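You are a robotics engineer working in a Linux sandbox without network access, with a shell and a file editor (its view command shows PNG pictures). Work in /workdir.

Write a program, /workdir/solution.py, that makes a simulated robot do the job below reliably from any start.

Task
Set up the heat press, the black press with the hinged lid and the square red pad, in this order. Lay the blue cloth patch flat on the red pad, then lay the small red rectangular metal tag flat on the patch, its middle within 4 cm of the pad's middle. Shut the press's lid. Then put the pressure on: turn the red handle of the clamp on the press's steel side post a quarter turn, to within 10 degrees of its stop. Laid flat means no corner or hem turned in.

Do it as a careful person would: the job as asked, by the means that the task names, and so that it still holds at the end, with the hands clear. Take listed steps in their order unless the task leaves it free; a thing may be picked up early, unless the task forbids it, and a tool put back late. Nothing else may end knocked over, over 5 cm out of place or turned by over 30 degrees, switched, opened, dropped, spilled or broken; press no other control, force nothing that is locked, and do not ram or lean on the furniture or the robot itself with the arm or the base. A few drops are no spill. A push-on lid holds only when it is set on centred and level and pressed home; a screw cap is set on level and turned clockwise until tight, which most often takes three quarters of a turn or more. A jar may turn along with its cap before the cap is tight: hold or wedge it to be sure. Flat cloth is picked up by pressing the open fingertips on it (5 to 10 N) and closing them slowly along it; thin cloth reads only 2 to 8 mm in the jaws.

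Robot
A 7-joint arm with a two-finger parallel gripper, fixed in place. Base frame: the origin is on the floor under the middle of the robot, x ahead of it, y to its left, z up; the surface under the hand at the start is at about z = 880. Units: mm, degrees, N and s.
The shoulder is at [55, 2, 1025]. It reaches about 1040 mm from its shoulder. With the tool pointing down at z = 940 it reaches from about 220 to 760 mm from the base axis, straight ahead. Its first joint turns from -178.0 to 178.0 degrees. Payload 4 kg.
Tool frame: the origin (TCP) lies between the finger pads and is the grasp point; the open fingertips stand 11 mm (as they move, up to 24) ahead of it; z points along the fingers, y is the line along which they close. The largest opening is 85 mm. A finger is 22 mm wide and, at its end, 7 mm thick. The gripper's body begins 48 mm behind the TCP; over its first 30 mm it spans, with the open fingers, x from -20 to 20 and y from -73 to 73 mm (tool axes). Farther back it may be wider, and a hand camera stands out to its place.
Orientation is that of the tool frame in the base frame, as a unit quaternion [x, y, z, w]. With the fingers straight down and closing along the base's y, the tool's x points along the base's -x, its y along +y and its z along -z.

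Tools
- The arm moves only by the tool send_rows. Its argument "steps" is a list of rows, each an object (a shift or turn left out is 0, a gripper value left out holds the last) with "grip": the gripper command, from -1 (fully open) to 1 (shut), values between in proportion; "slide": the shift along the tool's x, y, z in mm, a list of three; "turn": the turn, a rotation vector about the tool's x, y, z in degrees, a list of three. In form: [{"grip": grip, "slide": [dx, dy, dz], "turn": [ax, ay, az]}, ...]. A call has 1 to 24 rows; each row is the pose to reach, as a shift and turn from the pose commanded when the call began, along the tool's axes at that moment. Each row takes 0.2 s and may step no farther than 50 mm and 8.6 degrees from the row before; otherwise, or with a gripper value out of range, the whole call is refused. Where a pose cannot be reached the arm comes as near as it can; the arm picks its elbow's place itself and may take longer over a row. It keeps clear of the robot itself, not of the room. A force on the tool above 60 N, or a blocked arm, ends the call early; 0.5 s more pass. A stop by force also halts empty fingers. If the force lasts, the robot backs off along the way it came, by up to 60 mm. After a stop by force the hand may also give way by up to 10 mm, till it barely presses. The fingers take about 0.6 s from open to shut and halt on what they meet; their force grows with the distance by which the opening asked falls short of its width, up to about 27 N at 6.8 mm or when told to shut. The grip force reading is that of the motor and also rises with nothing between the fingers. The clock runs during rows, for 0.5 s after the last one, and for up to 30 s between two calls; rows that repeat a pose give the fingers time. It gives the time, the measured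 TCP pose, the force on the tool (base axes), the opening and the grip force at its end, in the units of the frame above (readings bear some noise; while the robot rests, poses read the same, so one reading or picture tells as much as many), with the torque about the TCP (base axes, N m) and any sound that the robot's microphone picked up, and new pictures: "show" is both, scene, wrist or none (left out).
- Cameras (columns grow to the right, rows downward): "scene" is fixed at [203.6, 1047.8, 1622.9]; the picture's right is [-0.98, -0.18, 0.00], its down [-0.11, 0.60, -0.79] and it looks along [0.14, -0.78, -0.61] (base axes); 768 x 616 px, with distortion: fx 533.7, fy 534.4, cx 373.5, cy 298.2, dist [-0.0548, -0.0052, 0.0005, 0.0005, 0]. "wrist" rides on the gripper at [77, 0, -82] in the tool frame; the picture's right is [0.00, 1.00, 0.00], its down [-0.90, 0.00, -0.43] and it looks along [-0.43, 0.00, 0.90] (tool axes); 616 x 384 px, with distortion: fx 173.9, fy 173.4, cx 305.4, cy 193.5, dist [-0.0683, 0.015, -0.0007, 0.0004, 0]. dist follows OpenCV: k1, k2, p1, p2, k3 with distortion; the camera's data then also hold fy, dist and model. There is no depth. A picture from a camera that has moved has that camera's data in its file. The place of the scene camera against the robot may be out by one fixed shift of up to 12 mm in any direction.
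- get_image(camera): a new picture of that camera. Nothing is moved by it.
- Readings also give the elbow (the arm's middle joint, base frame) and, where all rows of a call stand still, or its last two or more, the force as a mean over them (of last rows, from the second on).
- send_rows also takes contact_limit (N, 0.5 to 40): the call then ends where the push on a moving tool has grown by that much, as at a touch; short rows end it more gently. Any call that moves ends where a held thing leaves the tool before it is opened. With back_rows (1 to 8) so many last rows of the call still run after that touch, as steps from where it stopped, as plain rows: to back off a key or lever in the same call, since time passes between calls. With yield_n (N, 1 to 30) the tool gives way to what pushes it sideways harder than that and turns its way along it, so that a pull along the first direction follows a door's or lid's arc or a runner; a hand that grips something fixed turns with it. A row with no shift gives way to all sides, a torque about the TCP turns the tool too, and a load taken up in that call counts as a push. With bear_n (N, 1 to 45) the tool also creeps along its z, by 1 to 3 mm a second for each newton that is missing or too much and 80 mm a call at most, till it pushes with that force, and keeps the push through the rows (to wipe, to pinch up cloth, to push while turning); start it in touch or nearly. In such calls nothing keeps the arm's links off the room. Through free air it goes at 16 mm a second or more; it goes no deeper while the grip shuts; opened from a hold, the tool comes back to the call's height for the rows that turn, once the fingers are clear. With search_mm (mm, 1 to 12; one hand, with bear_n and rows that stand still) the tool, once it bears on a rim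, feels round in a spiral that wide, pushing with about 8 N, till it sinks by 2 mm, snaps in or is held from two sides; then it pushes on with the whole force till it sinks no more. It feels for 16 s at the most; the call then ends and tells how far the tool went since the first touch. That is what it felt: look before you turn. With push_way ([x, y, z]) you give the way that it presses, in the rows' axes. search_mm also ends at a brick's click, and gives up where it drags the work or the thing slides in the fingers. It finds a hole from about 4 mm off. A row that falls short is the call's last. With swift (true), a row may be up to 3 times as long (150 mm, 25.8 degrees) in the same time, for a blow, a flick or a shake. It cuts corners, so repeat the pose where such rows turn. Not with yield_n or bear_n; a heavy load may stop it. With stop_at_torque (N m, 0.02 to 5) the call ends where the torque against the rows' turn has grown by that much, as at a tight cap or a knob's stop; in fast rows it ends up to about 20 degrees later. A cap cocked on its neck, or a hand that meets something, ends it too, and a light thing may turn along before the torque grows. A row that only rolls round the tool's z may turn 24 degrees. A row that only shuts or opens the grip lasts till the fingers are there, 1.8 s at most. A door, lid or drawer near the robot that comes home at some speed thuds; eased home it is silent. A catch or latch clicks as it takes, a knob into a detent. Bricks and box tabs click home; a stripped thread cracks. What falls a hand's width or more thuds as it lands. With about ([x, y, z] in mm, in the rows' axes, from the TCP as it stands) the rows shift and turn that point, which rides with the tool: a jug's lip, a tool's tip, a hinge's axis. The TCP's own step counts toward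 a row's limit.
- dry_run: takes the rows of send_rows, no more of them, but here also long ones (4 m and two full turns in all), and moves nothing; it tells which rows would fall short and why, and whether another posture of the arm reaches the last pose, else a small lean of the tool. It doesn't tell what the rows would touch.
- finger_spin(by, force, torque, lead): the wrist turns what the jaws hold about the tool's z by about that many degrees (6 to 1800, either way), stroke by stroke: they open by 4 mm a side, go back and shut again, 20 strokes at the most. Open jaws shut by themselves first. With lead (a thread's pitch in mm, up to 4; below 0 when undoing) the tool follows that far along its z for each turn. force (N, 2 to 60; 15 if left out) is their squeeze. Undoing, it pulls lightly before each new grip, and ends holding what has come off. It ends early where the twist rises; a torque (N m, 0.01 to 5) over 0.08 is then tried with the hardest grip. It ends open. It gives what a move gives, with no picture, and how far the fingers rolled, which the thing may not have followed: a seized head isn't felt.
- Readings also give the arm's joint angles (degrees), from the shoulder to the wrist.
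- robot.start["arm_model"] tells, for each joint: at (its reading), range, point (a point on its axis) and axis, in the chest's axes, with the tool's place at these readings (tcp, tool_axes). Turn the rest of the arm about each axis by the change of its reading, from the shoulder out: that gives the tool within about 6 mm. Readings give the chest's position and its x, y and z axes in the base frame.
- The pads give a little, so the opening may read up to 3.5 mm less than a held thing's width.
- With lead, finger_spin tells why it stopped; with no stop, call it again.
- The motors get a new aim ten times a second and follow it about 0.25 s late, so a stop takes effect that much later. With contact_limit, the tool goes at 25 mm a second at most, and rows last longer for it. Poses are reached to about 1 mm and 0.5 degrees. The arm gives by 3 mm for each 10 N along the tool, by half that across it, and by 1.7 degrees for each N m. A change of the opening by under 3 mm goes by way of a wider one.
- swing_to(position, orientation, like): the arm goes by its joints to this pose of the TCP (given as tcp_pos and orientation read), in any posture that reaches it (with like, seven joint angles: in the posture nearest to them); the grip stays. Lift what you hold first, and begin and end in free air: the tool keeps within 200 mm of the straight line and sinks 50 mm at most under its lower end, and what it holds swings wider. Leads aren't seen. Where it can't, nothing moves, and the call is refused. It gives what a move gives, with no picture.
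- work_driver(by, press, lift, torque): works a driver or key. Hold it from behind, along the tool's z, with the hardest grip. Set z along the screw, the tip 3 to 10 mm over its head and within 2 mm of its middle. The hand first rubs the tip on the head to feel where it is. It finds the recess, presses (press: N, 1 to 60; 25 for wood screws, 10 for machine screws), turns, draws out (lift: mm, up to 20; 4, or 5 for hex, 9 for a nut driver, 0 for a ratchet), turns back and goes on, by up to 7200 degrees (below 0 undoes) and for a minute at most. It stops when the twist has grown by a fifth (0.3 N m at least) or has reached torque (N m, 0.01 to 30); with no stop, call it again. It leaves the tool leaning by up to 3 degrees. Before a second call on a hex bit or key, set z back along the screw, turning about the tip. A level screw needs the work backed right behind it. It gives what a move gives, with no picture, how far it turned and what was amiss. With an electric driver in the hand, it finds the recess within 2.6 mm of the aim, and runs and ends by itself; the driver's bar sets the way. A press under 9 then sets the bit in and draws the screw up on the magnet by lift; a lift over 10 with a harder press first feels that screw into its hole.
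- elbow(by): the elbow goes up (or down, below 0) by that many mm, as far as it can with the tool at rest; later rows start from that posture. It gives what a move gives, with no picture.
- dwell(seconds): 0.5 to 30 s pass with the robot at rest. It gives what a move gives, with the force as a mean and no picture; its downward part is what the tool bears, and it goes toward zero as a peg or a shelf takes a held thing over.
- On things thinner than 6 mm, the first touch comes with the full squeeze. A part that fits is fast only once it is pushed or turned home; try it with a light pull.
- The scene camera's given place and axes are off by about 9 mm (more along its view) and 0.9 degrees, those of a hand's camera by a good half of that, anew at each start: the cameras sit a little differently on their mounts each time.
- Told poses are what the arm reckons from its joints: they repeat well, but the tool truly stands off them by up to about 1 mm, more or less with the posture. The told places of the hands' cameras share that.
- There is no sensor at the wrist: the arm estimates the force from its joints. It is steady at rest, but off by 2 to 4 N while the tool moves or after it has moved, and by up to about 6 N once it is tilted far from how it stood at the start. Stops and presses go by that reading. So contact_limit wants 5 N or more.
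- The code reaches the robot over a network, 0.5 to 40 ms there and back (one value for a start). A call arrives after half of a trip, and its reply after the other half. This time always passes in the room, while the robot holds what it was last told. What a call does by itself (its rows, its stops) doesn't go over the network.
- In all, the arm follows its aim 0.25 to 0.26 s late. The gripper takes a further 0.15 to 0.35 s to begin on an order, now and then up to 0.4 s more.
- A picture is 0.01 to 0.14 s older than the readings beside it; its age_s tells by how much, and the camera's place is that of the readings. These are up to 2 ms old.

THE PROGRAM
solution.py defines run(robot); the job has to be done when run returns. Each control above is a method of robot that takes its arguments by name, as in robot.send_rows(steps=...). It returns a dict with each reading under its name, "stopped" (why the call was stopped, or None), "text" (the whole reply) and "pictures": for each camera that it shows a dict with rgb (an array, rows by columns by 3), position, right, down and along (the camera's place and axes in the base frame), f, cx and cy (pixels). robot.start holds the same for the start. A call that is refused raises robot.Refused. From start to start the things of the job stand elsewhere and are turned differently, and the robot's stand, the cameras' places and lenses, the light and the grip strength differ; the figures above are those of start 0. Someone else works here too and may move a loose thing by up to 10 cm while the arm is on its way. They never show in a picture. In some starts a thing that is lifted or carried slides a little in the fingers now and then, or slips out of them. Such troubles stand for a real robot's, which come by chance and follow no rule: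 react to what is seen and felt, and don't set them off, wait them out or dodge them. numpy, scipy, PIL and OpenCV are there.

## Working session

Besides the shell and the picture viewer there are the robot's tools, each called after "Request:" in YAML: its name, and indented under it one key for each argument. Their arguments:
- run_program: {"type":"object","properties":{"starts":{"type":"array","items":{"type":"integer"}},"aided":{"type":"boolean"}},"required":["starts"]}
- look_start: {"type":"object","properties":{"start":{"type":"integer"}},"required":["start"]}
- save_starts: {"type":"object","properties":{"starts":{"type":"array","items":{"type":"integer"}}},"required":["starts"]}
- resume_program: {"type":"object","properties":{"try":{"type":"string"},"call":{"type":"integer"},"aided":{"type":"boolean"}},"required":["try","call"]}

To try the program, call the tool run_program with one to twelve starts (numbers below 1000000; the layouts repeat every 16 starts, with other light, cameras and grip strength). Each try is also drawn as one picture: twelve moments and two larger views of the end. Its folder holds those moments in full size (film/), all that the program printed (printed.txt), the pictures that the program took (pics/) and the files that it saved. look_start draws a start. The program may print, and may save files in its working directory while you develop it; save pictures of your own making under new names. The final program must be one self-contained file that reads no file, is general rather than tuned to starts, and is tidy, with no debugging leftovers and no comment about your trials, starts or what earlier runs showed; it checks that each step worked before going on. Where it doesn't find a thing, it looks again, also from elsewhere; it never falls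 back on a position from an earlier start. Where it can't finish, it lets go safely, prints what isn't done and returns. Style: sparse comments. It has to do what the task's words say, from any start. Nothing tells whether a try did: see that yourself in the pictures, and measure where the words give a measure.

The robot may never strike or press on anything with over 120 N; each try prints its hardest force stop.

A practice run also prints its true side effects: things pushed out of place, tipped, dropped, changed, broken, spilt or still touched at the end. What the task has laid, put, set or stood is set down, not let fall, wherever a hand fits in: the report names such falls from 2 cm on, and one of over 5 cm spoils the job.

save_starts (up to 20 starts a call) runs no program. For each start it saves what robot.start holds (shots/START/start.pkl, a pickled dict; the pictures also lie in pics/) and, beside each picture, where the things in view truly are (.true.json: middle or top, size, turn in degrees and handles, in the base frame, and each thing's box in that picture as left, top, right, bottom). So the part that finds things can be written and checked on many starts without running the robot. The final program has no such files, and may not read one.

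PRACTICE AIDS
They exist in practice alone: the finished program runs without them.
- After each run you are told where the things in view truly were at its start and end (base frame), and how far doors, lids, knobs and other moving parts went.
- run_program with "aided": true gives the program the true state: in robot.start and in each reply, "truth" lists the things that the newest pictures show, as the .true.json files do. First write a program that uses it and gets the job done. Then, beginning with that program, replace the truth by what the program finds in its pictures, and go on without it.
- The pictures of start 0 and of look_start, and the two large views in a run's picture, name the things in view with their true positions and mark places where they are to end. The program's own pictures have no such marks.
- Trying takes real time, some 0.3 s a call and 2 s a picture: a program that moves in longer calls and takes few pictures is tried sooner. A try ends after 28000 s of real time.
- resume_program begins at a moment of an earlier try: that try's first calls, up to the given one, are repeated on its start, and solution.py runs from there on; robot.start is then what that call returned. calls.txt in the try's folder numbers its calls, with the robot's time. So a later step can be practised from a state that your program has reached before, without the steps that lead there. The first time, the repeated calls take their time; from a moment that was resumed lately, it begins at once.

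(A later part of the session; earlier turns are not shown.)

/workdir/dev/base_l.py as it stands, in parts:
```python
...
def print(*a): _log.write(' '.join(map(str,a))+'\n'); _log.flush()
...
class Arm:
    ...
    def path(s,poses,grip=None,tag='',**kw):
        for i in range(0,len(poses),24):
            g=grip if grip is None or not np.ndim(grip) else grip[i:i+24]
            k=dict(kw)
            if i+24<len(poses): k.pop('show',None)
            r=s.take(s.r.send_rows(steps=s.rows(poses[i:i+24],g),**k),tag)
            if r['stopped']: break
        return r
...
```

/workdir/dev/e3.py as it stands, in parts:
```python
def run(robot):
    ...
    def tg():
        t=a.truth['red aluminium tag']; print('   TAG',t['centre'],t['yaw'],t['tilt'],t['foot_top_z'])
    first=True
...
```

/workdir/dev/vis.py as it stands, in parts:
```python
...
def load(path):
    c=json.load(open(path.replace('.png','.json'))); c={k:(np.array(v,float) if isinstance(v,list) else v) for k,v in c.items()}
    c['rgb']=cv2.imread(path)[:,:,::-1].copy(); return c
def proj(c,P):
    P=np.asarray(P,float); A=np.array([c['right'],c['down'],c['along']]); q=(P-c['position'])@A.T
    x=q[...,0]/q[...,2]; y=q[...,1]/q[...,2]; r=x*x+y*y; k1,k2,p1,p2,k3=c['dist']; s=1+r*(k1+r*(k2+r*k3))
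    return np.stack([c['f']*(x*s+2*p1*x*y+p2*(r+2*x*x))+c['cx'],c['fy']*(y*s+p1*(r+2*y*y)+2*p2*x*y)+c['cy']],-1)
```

View /workdir/pics/a.png

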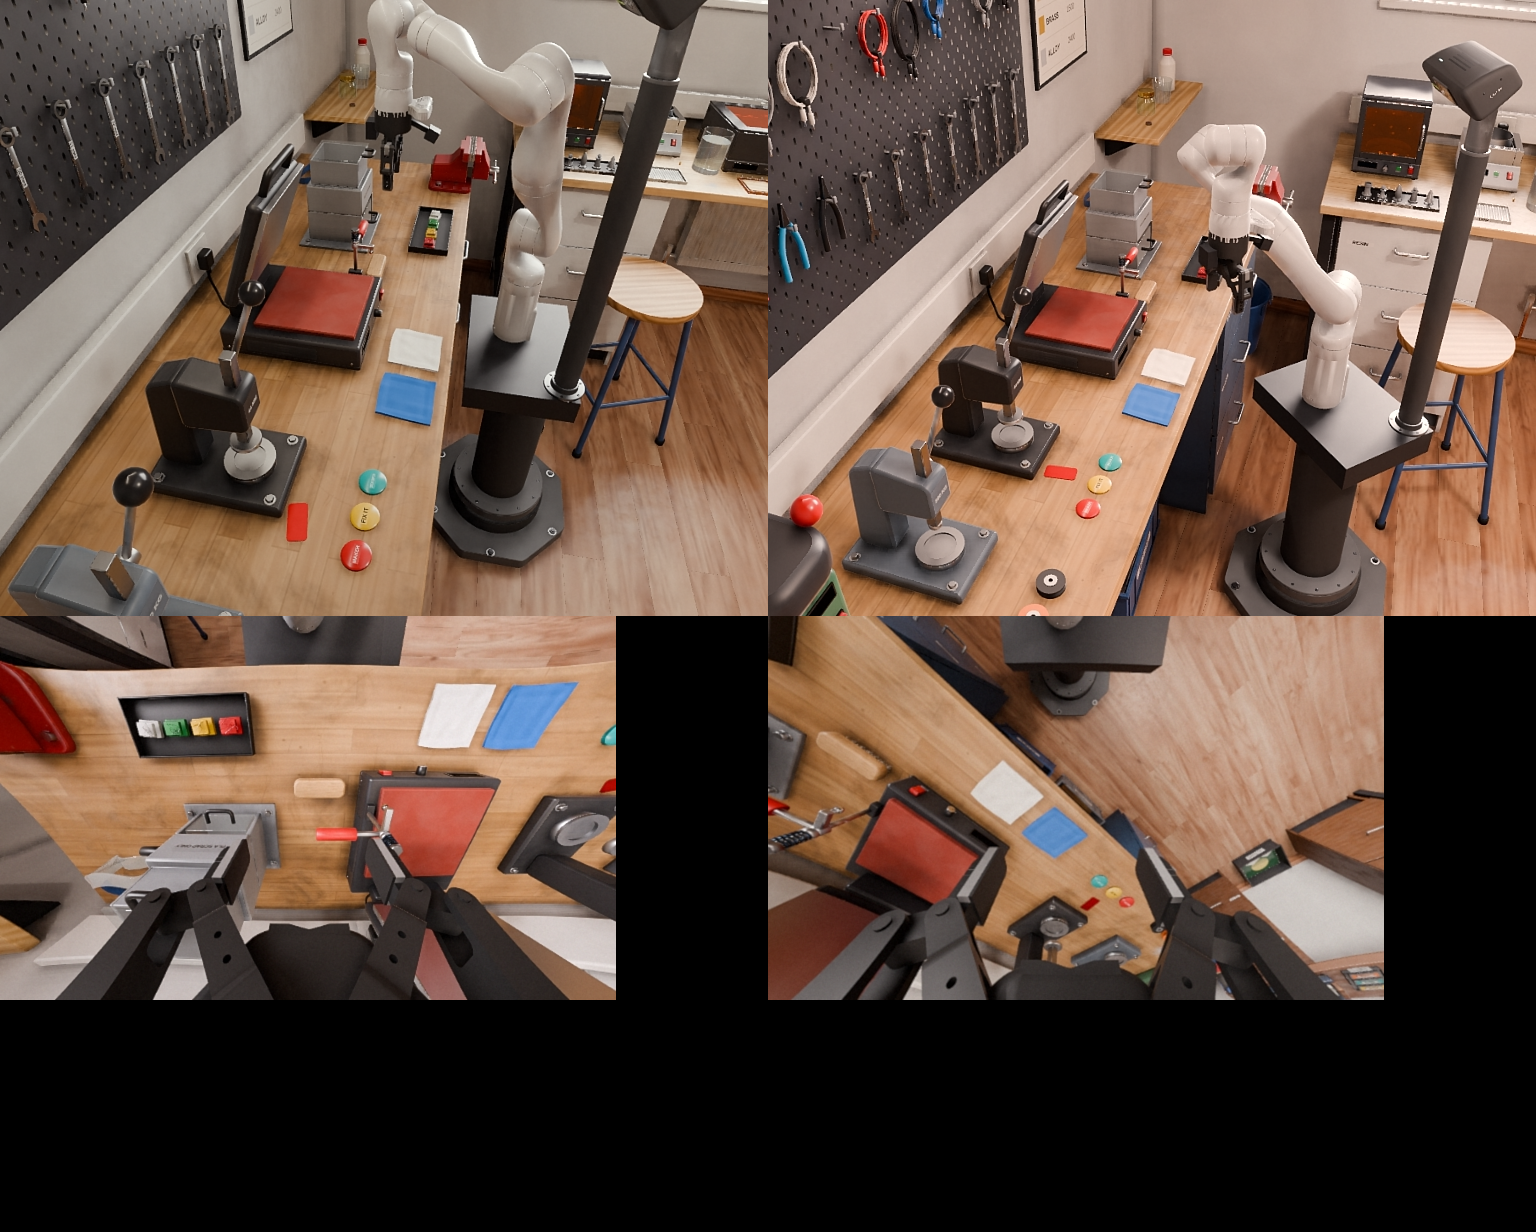

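```bash
cd /workdir; cat > dev/ov.py <<'E'
import sys,json,itertools,cv2,numpy as np
sys.path.insert(0,'dev'); from vis import *
from scipy.spatial.transform import Rotation as Rot
def truth(s):
    T={}
    for c in ('scene','wrist'):
        for t in json.load(open(f'shots/{s}/pics/000_{c}.true.json'))['things']: T[t['name']]=t
    return T
def box(lo,hi,R=np.eye(3),o=(0,0,0)):
    C=np.array(list(itertools.product(*zip(lo,hi))),float)@R.T+o
    return [(C[a],C[b]) for a in range(8) for b in range(a) if bin(a^b).count('1')==1]
L=Rot.from_euler('y',70,degrees=True).as_matrix()
E_=box((-120,-113,-72),(160,113,-10))+box((-90,-90,-10),(90,90,0))+box((110,-80,-10),(160,80,40))+box((-248,-106,-22),(-15,106,25),L,(143,0,23))+box((-298,-62,-6),(-248,62,15),L,(143,0,23))+box((-67,-128,-72),(-43,-104,103))+box((-105,-124,42),(-55,-108,72))+box((-65,-218,53),(-45,-116,73))
out=[]
for s in (5,9,3,10):
    c=load(f'shots/{s}/pics/000_scene.png'); p=truth(s)['heat press pad']; o=np.array(p['top']); A=Rot.from_euler('z',p['yaw']+90,degrees=True).as_matrix()
    ctr=proj(c,o+[0,0,110]); k=2.0; h=190
    x0,y0=int(ctr[0]-h),int(ctr[1]-h)
    im=cv2.warpAffine(c['rgb'],np.array([[k,0,-x0*k],[0,k,-y0*k]]),(int(2*h*k),int(2*h*k)),flags=cv2.INTER_CUBIC)
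    im=(255*(im/255.)**0.7).astype(np.uint8)
    for a,b in E_:
        q=(proj(c,np.array([a,b])@A.T+o)-[x0,y0])*k
        cv2.line(im,tuple(q[0].astype(int)),tuple(q[1].astype(int)),(0,255,0),1)
    out.append(im)
cv2.imwrite('pics/a.png',np.vstack([np.hstack(out[:2]),np.hstack(out[2:])])[:,:,::-1])
E
python3 dev/ov.py; python3 -c "
import pickle;s=pickle.load(open('shots/0/start.pkl','rb'));print(s['arm_model']);p=s['pictures']['wrist'];print({k:v for k,v in p.items() if k!='rgb'},p['rgb'].dtype)"
```

```text
{'at': [-112.01, -29.3, -70.02, 89.92, -27.84, 99.61, -140.37], 'range': [[-175.0, 175.0], [-126.0, 126.0], [-175.0, 175.0], [2.0, 145.0], [-175.0, 175.0], [-117.0, 117.0], [-175.0, 175.0]], 'point': [[60.0, 0.0, -128.4], [55.0, 2.0, 0.0], [87.7, 99.9, 183.5], [130.2, 199.3, 364.0], [292.6, 72.5, 396.2], [373.2, 6.1, 414.0], [373.6, 6.2, 246.5]], 'axis': [[0.0, 0.0, 1.0], [0.9271, -0.3747, 0.0], [-0.1834, -0.4537, -0.8721], [0.6239, 0.6319, -0.4599], [-0.76, 0.6278, -0.1684], [0.6368, 0.771, 0.0005], [-0.0015, 0.0006, 1.0]], 'slides': [False, False, False, False, False, False, False], 'tcp': [373.8, 6.1, 104.5], 'tool_axes': [[-1.0, -0.0012, -0.0015], [-0.0012, 1.0, -0.0006], [0.0015, -0.0006, -1.0]]}
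{'position': array([ 296.7,    6.4, 1210. ]), 'right': array([-9.e-04,  1.e+00, -6.e-04]), 'down': array([0.9022, 0.0011, 0.4312]), 'along': array([ 4.312e-01, -1.000e-04, -9.022e-01]), 'f': 173.9, 'cx': 305.4, 'cy': 193.5, 'fy': 173.4, 'dist': array([-0.0683,  0.015 , -0.0007,  0.0004,  0.    ]), 'model': 'radial', 'age_s': 0.016} uint8
```

View /workdir/pics/a.png

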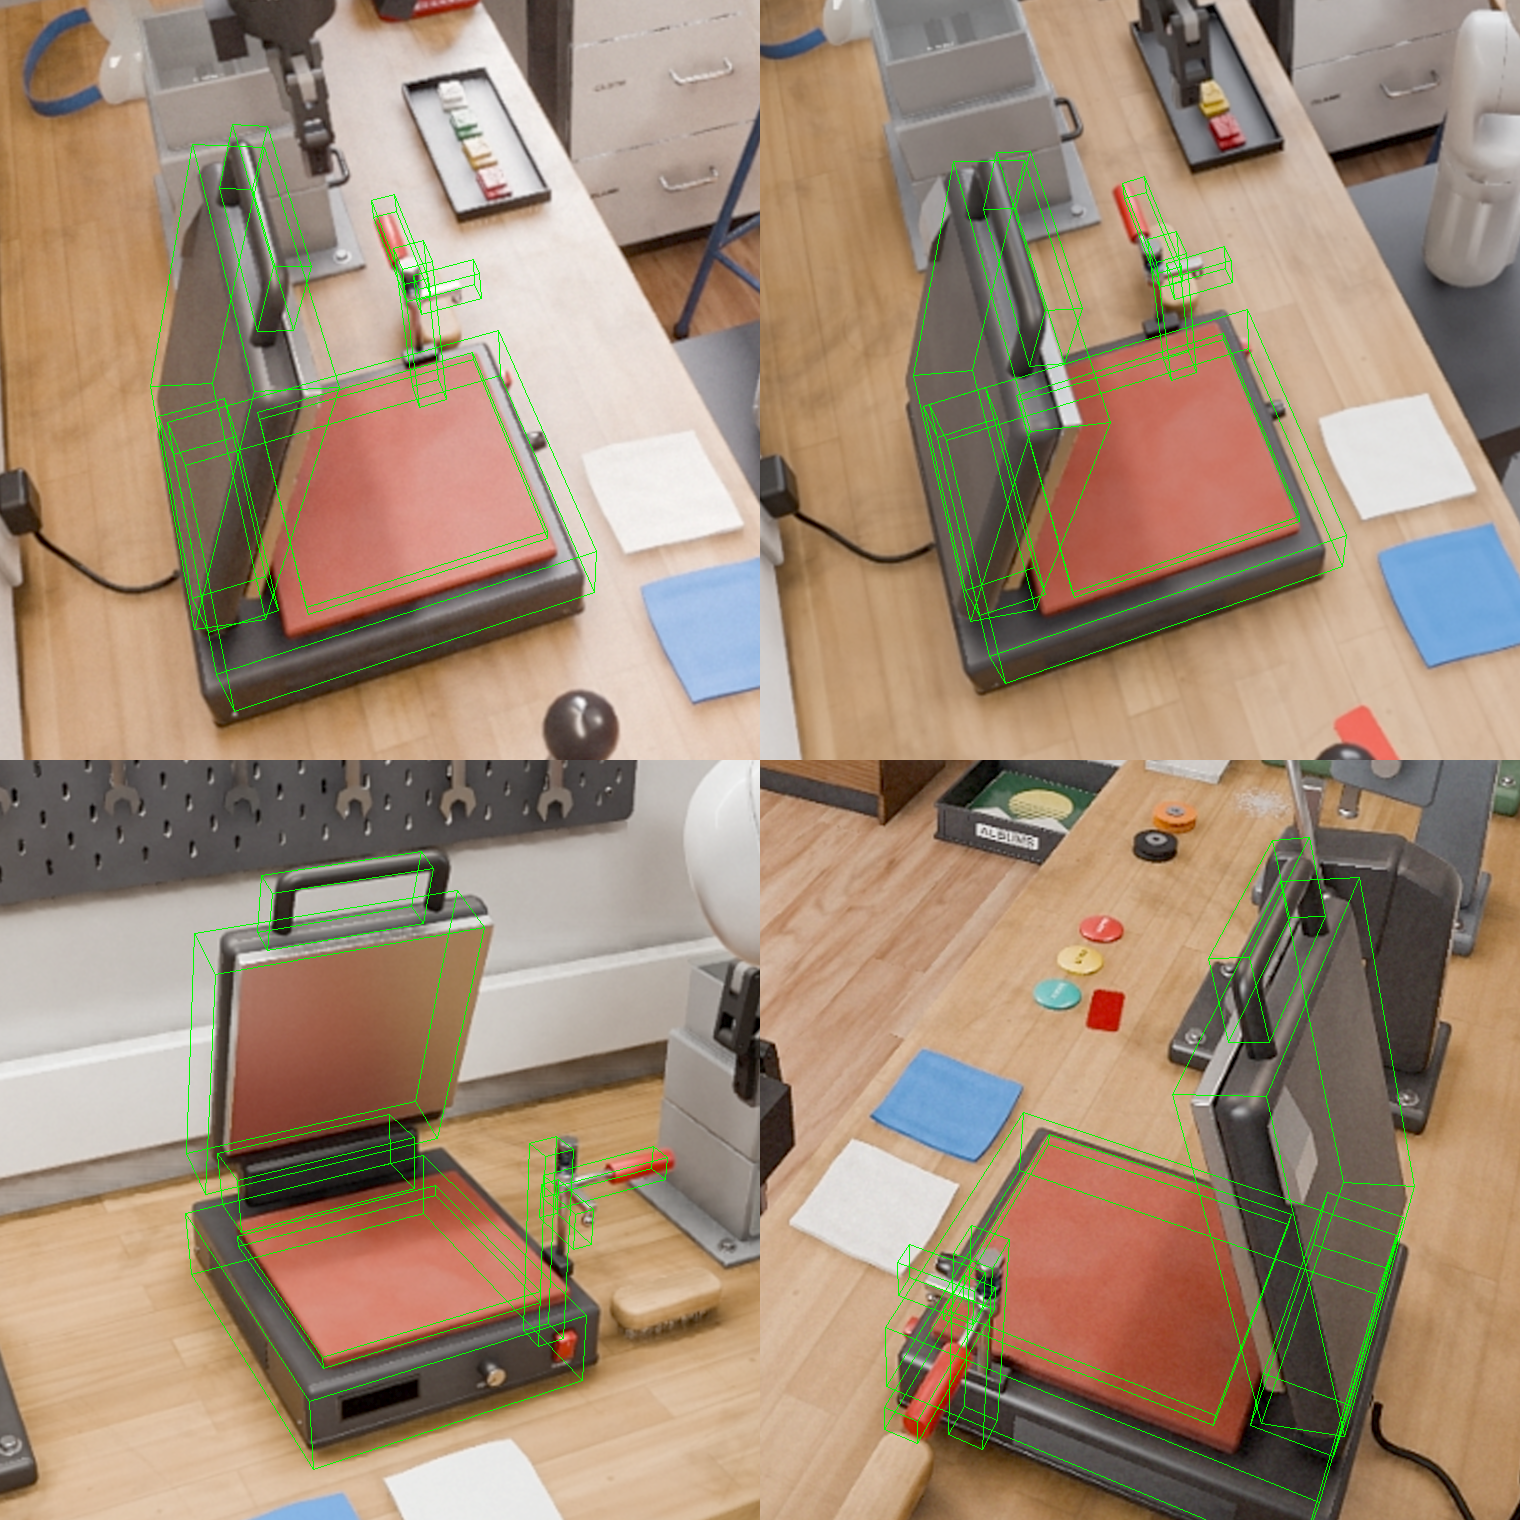

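```bash
cd /workdir; mkdir -p src; cat > src/a_head.py <<'E'
"""Sets up the heat press: patch on the pad, tag on the patch, lid shut, clamp on.

Plans are made in the press frame: origin in the middle of the pad's top, u towards the hinge,
v to the left, z up. A hand pose is [u, v, z, heading, lean_u, lean_v]: the heading is the side
on which the hand's camera stands out, the lean how far the fingers point off the vertical.
"""
from collections import namedtuple
from itertools import product

import cv2
import numpy as np
from scipy import ndimage
from scipy.optimize import least_squares
from scipy.spatial.transform import Rotation

UP = np.array([0.0, 0.0, 1.0])

# The press and the tag (mm, degrees).
PAD_HALF, PAD_THICK, BENCH = 90.0, 10.0, -72.0
HINGE, LID_OPEN = np.array([143.0, 0.0, 23.0]), 70.0
BAR, BAR_THICK = np.array([-287.8, 0.0, 4.5]), 16.0
POST, GRIP_RADIUS, GRIP_THICK = np.array([-55.0, -116.0, 63.0]), 75.0, 18.0
BODY_BOXES = [((-120, -113, BENCH), (165, 113, -10)), ((-90, -90, -10), (90, 90, 0)),
              ((110, -80, -10), (160, 80, 40)), ((-67, -128, -10), (-43, -104, 103))]
LID_BOXES = [((-248, -104, -22), (-15, 104, 25)), ((-298, -64, -6), (-248, 64, 15))]
CLAMP_BOXES = [((-50, -8, -21), (0, 8, 9)), ((-10, -102, -10), (10, 0, 10))]
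TAG_LENGTH, TAG_WIDTH, TAG_THICK = 60.0, 30.0, 2.0

# The arm, and the hand as spheres (x, y, z, radius) in the tool frame.
UPPER_ARM, FOREARM, WRIST, JAWS = 420.8, 314.4, 310.0, 85.0
HAND = np.array([(0, 0, -70, 38), (0, 0, -105, 42), (0, 0, -145, 42), (0, 0, -185, 42),
                 (0, 0, -225, 42), (0, 0, -265, 44), (0, 0, -WRIST, 54), (-38, 0, -112, 26),
                 (55, 0, -105, 20), (86, 0, -106, 26), (56, 24, -160, 28), (56, -24, -160, 28)], float)
CLEAR_ROWS = 0.56


class Unfinished(Exception):
    """A step could not be done."""


def turn(axis, degrees):
    return Rotation.from_euler(axis, degrees, degrees=True).as_matrix()


def way(degrees):
    return np.array([np.cos(np.radians(degrees)), np.sin(np.radians(degrees))])


def bearing(vector):
    vector = np.asarray(vector)
    return np.degrees(np.arctan2(vector[..., 1], vector[..., 0]))


def wrap(degrees, period=360.0):
    return (degrees + period / 2) % period - period / 2


def length(vectors):
    return np.linalg.norm(vectors, axis=-1)


def pose(point, heading, lean=(0.0, 0.0)):
    return np.array([*point, heading, *lean], float)


def shifted(start, offset):
    return start + np.array([*offset, 0.0, 0.0, 0.0])


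def tool_axes(poses):
    lean = np.stack([poses[..., 5], -poses[..., 4], 0 * poses[..., 4]], -1)
    heading = poses[..., 3, None] * UP
    rotation = Rotation.from_rotvec(lean, degrees=True) * Rotation.from_rotvec(heading, degrees=True)
    return rotation.as_matrix() * [1, -1, -1]


def tip_length(opening):
    return np.interp(opening, [30, 45, 60, 70, 85], [23.5, 22, 19, 16, 11])


def grid(middle, half, z, step):
    """Points of a level square; the first index runs along u, the second along v."""
    ticks = np.arange(-half, half + step / 2, step)
    return np.stack(np.meshgrid(middle[0] + ticks, middle[1] + ticks, [z], indexing='ij'), -1)[:, :, 0]


class Frame:
    def __init__(self, origin, yaw):
        self.origin, self.yaw, self.axes = np.array(origin, float), yaw, turn('z', yaw)

    def to_base(self, points):
        return np.asarray(points) @ self.axes.T + self.origin

    def from_base(self, points):
        return (np.asarray(points) - self.origin) @ self.axes


E
cat > src/b_vision.py <<'E'
# Seeing

class View:
    """A picture with its camera. `mount` corrects the camera's place and turn, in its own axes."""

    def __init__(self, picture, on_hand, mount=np.zeros(6)):
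        self.rgb = cv2.GaussianBlur(np.asarray(picture['rgb'], np.float32), (0, 0), 0.6)
        self.on_hand, self.mount = on_hand, mount
        self.told_place = np.array(picture['position'], float)
        self.told_axes = np.array([picture['right'], picture['down'], picture['along']], float)
        self.focal = np.array([picture['f'], picture.get('fy', picture['f'])])
        self.centre = np.array([picture['cx'], picture['cy']])
        self.dist = np.array(picture.get('dist', np.zeros(5)), float)

    def camera(self, mount=None):
        mount = self.mount if mount is None else mount
        axes = Rotation.from_rotvec(mount[3:], degrees=True).as_matrix() @ self.told_axes
        return self.told_place + mount[:3] @ self.told_axes, axes

    def slopes(self, points):
        place, axes = self.camera()
        local = (points - place) @ axes.T
        return local[..., :2] / np.maximum(local[..., 2:], 1e-3)

    def sample(self, points):
        """Colours at a 2-D array of base-frame points, and which of them lie in the clear picture."""
        slopes = self.slopes(points)
        height, width = self.rgb.shape[:2]
        seen = length(slopes) < 1.25 * length(self.centre / self.focal)
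        x, y = np.moveaxis(slopes * seen[..., None], -1, 0)
        k1, k2, p1, p2, k3 = self.dist
        r = x * x + y * y
        scale = 1 + r * (k1 + r * (k2 + r * k3))
        column = self.focal[0] * (x * scale + 2 * p1 * x * y + p2 * (r + 2 * x * x)) + self.centre[0]
        row = self.focal[1] * (y * scale + p1 * (r + 2 * y * y) + 2 * p2 * x * y) + self.centre[1]
        seen &= (column > 1) & (column < width - 2) & (row > 1) & (row < height - 2)
        rgb = cv2.remap(self.rgb, column.astype(np.float32), row.astype(np.float32), cv2.INTER_LINEAR)
        rgb *= seen[..., None]
        if self.on_hand:
            seen &= (row < CLEAR_ROWS * height) | is_coloured(rgb)
        return rgb, seen


def redness(rgb):
    red, green, blue = np.moveaxis(rgb, -1, 0)
    return np.where((red > 1.15 * blue) & (red > 45), (red - 2 * green + blue) / (red + 1), 0.0)


def is_blue(rgb):
    red, green, blue = np.moveaxis(rgb, -1, 0)
    return (blue > 1.15 * red + 5) & (blue > 1.12 * green) & (blue > 50)


def is_coloured(rgb):
    top = rgb.max(-1)
    return (top > 75) & (top - rgb.min(-1) > 0.24 * top)


def is_wood(rgb):
    return is_coloured(rgb) & (np.abs(redness(rgb)) < 0.25) & (rgb[..., 0] > rgb[..., 1]) & (rgb[..., 1] > rgb[..., 2])


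def clamp_grip(angle, radius=GRIP_RADIUS):
    return POST + np.multiply.outer(radius, [*way(-90 - angle), 0.0])


def clamp_shows(views, frame, angle, slack):
    """The best share of the clamp's handle that shows red at that angle, give or take `slack` mm."""
    line = clamp_grip(angle, np.linspace(56, 92, 10))
    points = frame.to_base(grid((0, 0), slack, 0, 3.0).reshape(-1, 1, 3) + line)
    return [(redness(view.sample(points)[0]) > 0.35).mean(1).max() for view in views]


def spot_press(views, pad_z):
    """A rough press frame from the red square and the red handle beside it, or None."""
    step, points = 6.0, grid((0, 0), 1002, pad_z, 6.0)
    offsets = grid((0, 0), 162, 0, step)
    red = [np.float32(redness(view.sample(points)[0]) > 0.3) for view in views]
    best = (0.0, None, None)
    for yaw in range(0, 90, 3):
        size = np.abs(offsets @ turn('z', yaw)).max(-1)
        inside, ring = size < PAD_HALF, (size > PAD_HALF + 8) & (size < PAD_HALF + 28)
        kernel = np.float32(inside / inside.sum() - ring / ring.sum())
        fits = np.array([cv2.filter2D(mask, -1, kernel) for mask in red]).clip(0)
        score = np.sqrt((fits ** 2).sum(0)) * (length(points[..., :2]) < 950)
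        at = np.unravel_index(score.argmax(), score.shape)
        best = max(best, (score[at], points[at], yaw), key=lambda entry: entry[0])
    score, middle, yaw = best
    print('coarse score', round(score, 2))  #D
    if score < 0.6:
        return None
    frames = [Frame(middle, wrap(yaw + quarter)) for quarter in (0, 90, 180, 270)]
    print([(round(f.yaw), np.round(clamp_shows(views, f, 0, 24), 1).tolist()) for f in frames])  #D
    return max(frames, key=lambda frame: max(clamp_shows(views, frame, 0, 24))
               + 2 * np.cos(np.radians(frame.yaw - bearing(middle))))


def pad_edges(view, frame, span):
    """Camera slopes of points on the pad's outline, with their outward normals and heights."""
    across = np.arange(-span, span + 0.1, 0.5)
    along = np.linspace(-1, 1, 15) * (PAD_HALF - 6 - span / 2)
    eye = frame.from_base(view.camera()[0])
    found = []
    for side in (0, 90, 180, 270):
        normal, tangent = np.array([*way(side), 0]), np.array([*way(side + 90), 0])
        z = -PAD_THICK if eye @ normal > PAD_HALF else 0.0
        points = frame.to_base(along[:, None, None] * tangent + (PAD_HALF + across)[:, None] * normal + z * UP)
        rgb, seen = view.sample(points)
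        for line, colours, valid in zip(points, rgb, seen):
            level = colours[:, 0] - colours[:, 1]
            if redness(colours[:4]).min() < 0.3:
                continue
            off = np.flatnonzero(level < 0.4 * level[:4].mean())
            if len(off) and 4 < off[0] < len(across) - 5 and valid[:off[0] + 5].all():
                half = level[max(off[0] - 8, 0)] / 2
                edge = np.flatnonzero(level[:off[0] + 5] > half)[-1]
                found.append((*view.slopes(line[edge:edge + 2].mean(0)), *normal[:2], z))
    return np.array(found).reshape(-1, 5)


def fit_press(views, frame):
    """Fits the press frame and the hand camera's mount to the pad's outline. None if it fits badly."""
    guess = np.array([*frame.origin, frame.yaw, *views[0].mount])
    fit = guess.copy()

    def misfit(values, edges):
        trial, errors = Frame(values[:3], values[3]), []
        for view, edge in zip(views, edges):
            place, axes = view.camera(values[4:])
            eye = trial.from_base(place)
            rays = np.column_stack([edge[:, :2], np.ones(len(edge))]) @ axes @ trial.axes
            hits = eye + rays * ((edge[:, 4] - eye[2]) / rays[:, 2])[:, None]
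            errors.append((hits[:, :2] * edge[:, 2:4]).sum(1) - PAD_HALF)
        return np.concatenate(errors)

    def cost(values, edges, scale):
        errors = misfit(values, edges) / scale
        prior = np.array([(values[2] - guess[2]) / 2, *values[4:7] / 4, *values[7:] / 0.4])
        return np.concatenate([np.sign(errors) * np.sqrt(np.log1p(errors ** 2)), prior])

    for span, scale in ((40, 5.0), (18, 2.0), (9, 1.0)):
        edges = [pad_edges(view, frame, span) for view in views]
        if sum(map(len, edges)) < 60:
            return None
        fit = least_squares(cost, fit, args=(edges, scale)).x
        frame = Frame(fit[:3], fit[3])
        for view in views:
            view.mount = fit[4:]
        print('fit', fit.round(2), [len(e) for e in edges], np.percentile(np.abs(misfit(fit, edges)), [50, 75, 90]).round(2))  #D
    return frame if np.median(np.abs(misfit(fit, edges))) < 1.2 else None


E
cat > dev/t1.py <<'E'
import pickle,json,sys,time
exec(open('src/a_head.py').read()+open('src/b_vision.py').read())
def truth(s):
    T={}
    for c in ('scene','wrist'):
        for t in json.load(open(f'shots/{s}/pics/000_{c}.true.json'))['things']: T[t['name']]=t
    return T
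ims=[]
for s in range(16):
    st=pickle.load(open(f'shots/{s}/start.pkl','rb')); p=truth(s)['heat press pad']
    views=[View(st['pictures']['scene'],False),View(st['pictures']['wrist'],True)]
    t=time.time(); f=spot_press(views,st['tcp_pos'][2]-249+72)
    print(s,f and (f.origin-p['top'],f.yaw-p['yaw']-90),round(time.time()-t,2))
    rgb=views[1].rgb; m=np.zeros_like(rgb); m[is_coloured(rgb)]=(90,90,90); m[is_wood(rgb)]=(200,170,90); m[is_blue(rgb)]=(0,0,255); m[redness(rgb)>0.35]=(255,0,0)
    ims.append(cv2.resize(np.hstack([rgb,m])[:300],None,fx=.65,fy=.65,interpolation=cv2.INTER_AREA))
cv2.imwrite('pics/a.png',np.vstack([np.hstack(ims[i:i+2]) for i in range(0,16,2)])[:,:,::-1])
E
python3 dev/t1.py
```

```text
coarse score 1.13
[(0, [1.0, 1.0]), (90, [0.0, 0.0]), (-180, [0.6, 0.0]), (-90, [0.0, 0.0])]
0 (array([-5. , -8. ,  0.3]), 0.0) 0.68
coarse score 0.95
[(0, [1.0, 1.0]), (90, [0.0, 0.0]), (-180, [0.0, 0.0]), (-90, [0.0, 0.0])]
1 (array([-15. , -20. ,   0.5]), 0.0) 0.67
coarse score 1.11
[(0, [1.0, 1.0]), (90, [0.0, 0.0]), (-180, [0.4, 0.0]), (-90, [0.0, 0.0])]
2 (array([ -5. , -14. ,  -0.1]), 0.0) 0.67
coarse score 0.93
[(0, [1.0, 1.0]), (90, [1.0, 0.6]), (-180, [0.0, 0.0]), (-90, [0.6, 0.0])]
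3 (array([-13. ,  -8. ,  -0.2]), 0.0) 0.65
coarse score 0.92
[(0, [1.0, 1.0]), (90, [0.0, 1.0]), (-180, [0.7, 0.0]), (-90, [0.0, 0.3])]
4 (array([-1. ,  4. ,  0.7]), 0.0) 0.67
coarse score 1.1
[(0, [1.0, 1.0]), (90, [0.0, 0.5]), (-180, [0.0, 0.0]), (-90, [0.0, 0.0])]
5 (array([ 1. , 10. ,  0.8]), 0.0) 0.65
coarse score 0.65
[(63, [0.0, 0.0]), (153, [0.0, 0.0]), (-117, [0.4, 0.0]), (-27, [0.0, 0.9])]
6 (array([65. , -2. , -0.3]), -27.0) 0.68
coarse score 0.96
[(0, [1.0, 1.0]), (90, [0.0, 0.0]), (-180, [0.5, 0.0]), (-90, [0.0, 0.0])]
7 (array([ 7. , -2. , -0.1]), 0.0) 0.69
coarse score 1.1
[(0, [1.0, 1.0]), (90, [0.0, 0.0]), (-180, [0.0, 0.0]), (-90, [0.0, 0.0])]
8 (array([-1. , -8. ,  0.3]), 0.0) 0.7
coarse score 1.01
[(0, [1.0, 1.0]), (90, [0.0, 0.7]), (-180, [0.0, 0.0]), (-90, [0.0, 0.0])]
9 (array([-5. ,  4. ,  0.3]), 0.0) 0.69
coarse score 1.02
[(0, [1.0, 1.0]), (90, [0.0, 0.0]), (-180, [0.0, 0.0]), (-90, [0.0, 0.0])]
10 (array([-7. , -8. ,  0.3]), 0.0) 0.69
coarse score 0.94
[(0, [1.0, 1.0]), (90, [0.0, 0.8]), (-180, [0.0, 0.0]), (-90, [0.0, 0.5])]
11 (array([-15. , -10. ,   0.2]), 0.0) 0.69
coarse score 1.16
[(0, [1.0, 1.0]), (90, [0.0, 0.3]), (-180, [0.0, 0.0]), (-90, [0.0, 0.5])]
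12 (array([-5. ,  4. ,  0.4]), 0.0) 0.69
coarse score 0.93
[(45, [0.0, 1.0]), (135, [0.8, 0.0]), (-135, [0.3, 1.0]), (-45, [1.0, 0.4])]
13 (array([  5. , -26. ,   0.4]), 0.0) 0.69
coarse score 1.02
[(0, [1.0, 0.7]), (90, [1.0, 0.0]), (-180, [0.0, 0.0]), (-90, [0.6, 0.0])]
14 (array([ -7., -10.,   0.]), 0.0) 0.66
coarse score 0.96
[(0, [1.0, 1.0]), (90, [0.0, 0.0]), (-180, [0.0, 0.0]), (-90, [0.0, 0.0])]
15 (array([-21. ,   4. ,   0.4]), 0.0) 0.68[ WARN:0@12.532] global loadsave.cpp:1063 imwrite_ Unsupported depth image for selected encoder is fallbacked to CV_8U.
```

View /workdir/pics/a.png

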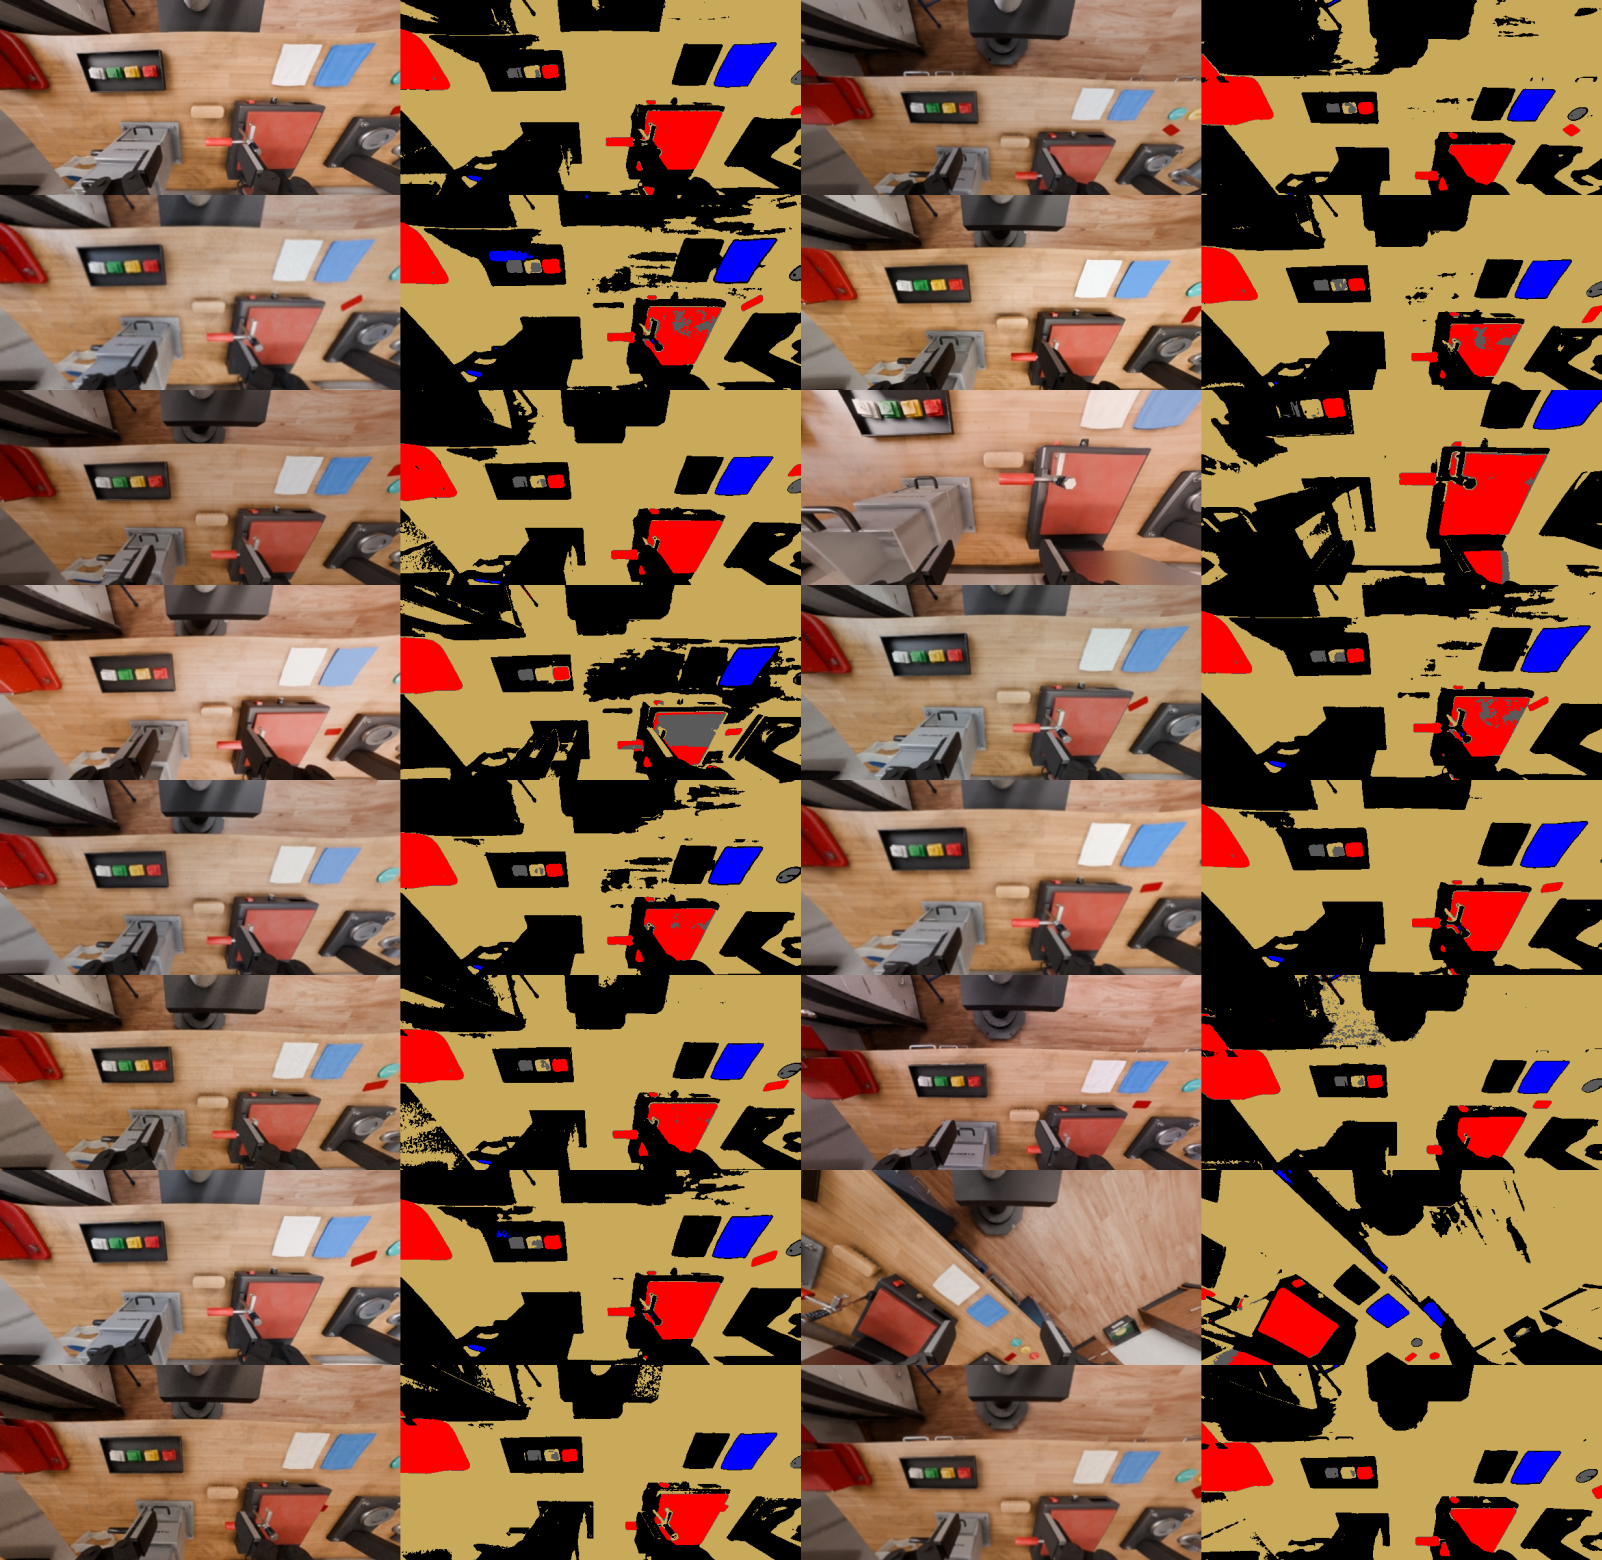

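Request:
save_starts:
  starts: [100,101,102,103,104,105,106,107,108,109,110,111,112,113,114,115,116,117,118,119]

```text
shots/100: start.pkl, pics/000_scene.true.json, pics/000_wrist.true.json
shots/101: start.pkl, pics/000_scene.true.json, pics/000_wrist.true.json
shots/102: start.pkl, pics/000_scene.true.json, pics/000_wrist.true.json
shots/103: start.pkl, pics/000_scene.true.json, pics/000_wrist.true.json
shots/104: start.pkl, pics/000_scene.true.json, pics/000_wrist.true.json
shots/105: start.pkl, pics/000_scene.true.json, pics/000_wrist.true.json
shots/106: start.pkl, pics/000_scene.true.json, pics/000_wrist.true.json
shots/107: start.pkl, pics/000_scene.true.json, pics/000_wrist.true.json
shots/108: start.pkl, pics/000_scene.true.json, pics/000_wrist.true.json
shots/109: start.pkl, pics/000_scene.true.json, pics/000_wrist.true.json
shots/110: start.pkl, pics/000_scene.true.json, pics/000_wrist.true.json
shots/111: start.pkl, pics/000_scene.true.json, pics/000_wrist.true.json
shots/112: start.pkl, pics/000_scene.true.json, pics/000_wrist.true.json
shots/113: start.pkl, pics/000_scene.true.json, pics/000_wrist.true.json
shots/114: start.pkl, pics/000_scene.true.json, pics/000_wrist.true.json
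shots/115: start.pkl, pics/000_scene.true.json, pics/000_wrist.true.json
shots/116: start.pkl, pics/000_scene.true.json, pics/000_wrist.true.json
shots/117: start.pkl, pics/000_scene.true.json, pics/000_wrist.true.json
shots/118: start.pkl, pics/000_scene.true.json, pics/000_wrist.true.json
shots/119: start.pkl, pics/000_scene.true.json, pics/000_wrist.true.json
```

Request:
save_starts:
  starts: [120,121,122,123,124,125,126,127,128,129,130,131,132,133,134,135,136,137,138,139]

```text
shots/120: start.pkl, pics/000_scene.true.json, pics/000_wrist.true.json
shots/121: start.pkl, pics/000_scene.true.json, pics/000_wrist.true.json
shots/122: start.pkl, pics/000_scene.true.json, pics/000_wrist.true.json
shots/123: start.pkl, pics/000_scene.true.json, pics/000_wrist.true.json
shots/124: start.pkl, pics/000_scene.true.json, pics/000_wrist.true.json
shots/125: start.pkl, pics/000_scene.true.json, pics/000_wrist.true.json
shots/126: start.pkl, pics/000_scene.true.json, pics/000_wrist.true.json
shots/127: start.pkl, pics/000_scene.true.json, pics/000_wrist.true.json
shots/128: start.pkl, pics/000_scene.true.json, pics/000_wrist.true.json
shots/129: start.pkl, pics/000_scene.true.json, pics/000_wrist.true.json
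shots/130: start.pkl, pics/000_scene.true.json, pics/000_wrist.true.json
shots/131: start.pkl, pics/000_scene.true.json, pics/000_wrist.true.json
shots/132: start.pkl, pics/000_scene.true.json, pics/000_wrist.true.json
shots/133: start.pkl, pics/000_scene.true.json, pics/000_wrist.true.json
shots/134: start.pkl, pics/000_scene.true.json, pics/000_wrist.true.json
shots/135: start.pkl, pics/000_scene.true.json, pics/000_wrist.true.json
shots/136: start.pkl, pics/000_scene.true.json, pics/000_wrist.true.json
shots/137: start.pkl, pics/000_scene.true.json, pics/000_wrist.true.json
shots/138: start.pkl, pics/000_scene.true.json, pics/000_wrist.true.json
shots/139: start.pkl, pics/000_scene.true.json, pics/000_wrist.true.json
```

```bash
cd /workdir; cat > dev/common.py <<'E'
import pickle,json,sys,time,os
def truth(s):
    T={}
    for c in ('scene','wrist'):
        for t in json.load(open(f'shots/{s}/pics/000_{c}.true.json'))['things']: T[t['name']]=t
    return T
ALL=sorted(int(d) for d in os.listdir('shots'))
def start(s): return pickle.load(open(f'shots/{s}/start.pkl','rb'))
E
cat > dev/t2.py <<'E'
exec(open('dev/common.py').read()+open('src/a_head.py').read()+open('src/b_vision.py').read())
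import matplotlib; matplotlib.use('Agg'); import matplotlib.pyplot as plt
S={k:[] for k in ('pad','wood','tag','blue','white','black','grey')}
for s in ALL:
    st=start(s); T=truth(s); p=T['heat press pad']; f=Frame(p['top'],p['yaw']+90)
    for cam in ('scene','wrist'):
        v=View(st['pictures'][cam],cam=='wrist')
        def add(k,P):
            rgb,seen=v.sample(f.to_base(P))
            if seen.all(): S[k].append(np.median(rgb.reshape(-1,3),0))
        for c in ((-40,30),(0,40)): add('pad',grid(c,20,0,4))
        for c in ((-190,-80),(-100,170),(-200,270)): add('wood',grid(c,15,-72,5))
        add('blue',grid((-211,167),15,-69,5)); add('white',grid((-211,37),15,-69,5))
        add('black',grid((20,370),10,-55,5))
        t=T['red aluminium tag']; rgb,seen=v.sample(grid(t['centre'],35,882,2))
        if seen.all():
            r=rgb.reshape(-1,3); k=(r[:,0]-2*r[:,1]+r[:,2])*(r[:,0]>r[:,2]); S['tag'].append(np.median(r[np.argsort(-k)[:150]],0))
    if s>=100: print(s%16,T['red aluminium tag']['centre'],T['red aluminium tag']['yaw'],p['top'],end=' | ')
fig,ax=plt.subplots(1,3,figsize=(18,7))
for k,c in zip(S,('r','y','m','b','c','k','g')):
    if not S[k]: continue
    R,G,B=np.array(S[k]).T
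    ax[0].plot((R-B)/np.maximum(R,B),(R-2*G+B)/np.maximum(R,B),'.',color=c,label=k); ax[1].plot(R-B,R-2*G+B,'.',color=c); ax[2].plot(np.maximum(R,B),(R-B)/np.maximum(R,B),'.',color=c)
ax[0].legend();[a.grid() for a in ax]; plt.tight_layout(); plt.savefig('pics/a.png',dpi=85)
E
python3 dev/t2.py | head -c 1500
```

```text
Traceback (most recent call last):
  File "/workdir/dev/t2.py", line 2, in <module>
    import matplotlib; matplotlib.use('Agg'); import matplotlib.pyplot as plt
    ^^^^^^^^^^^^^^^^^
ModuleNotFoundError: No module named 'matplotlib'
```

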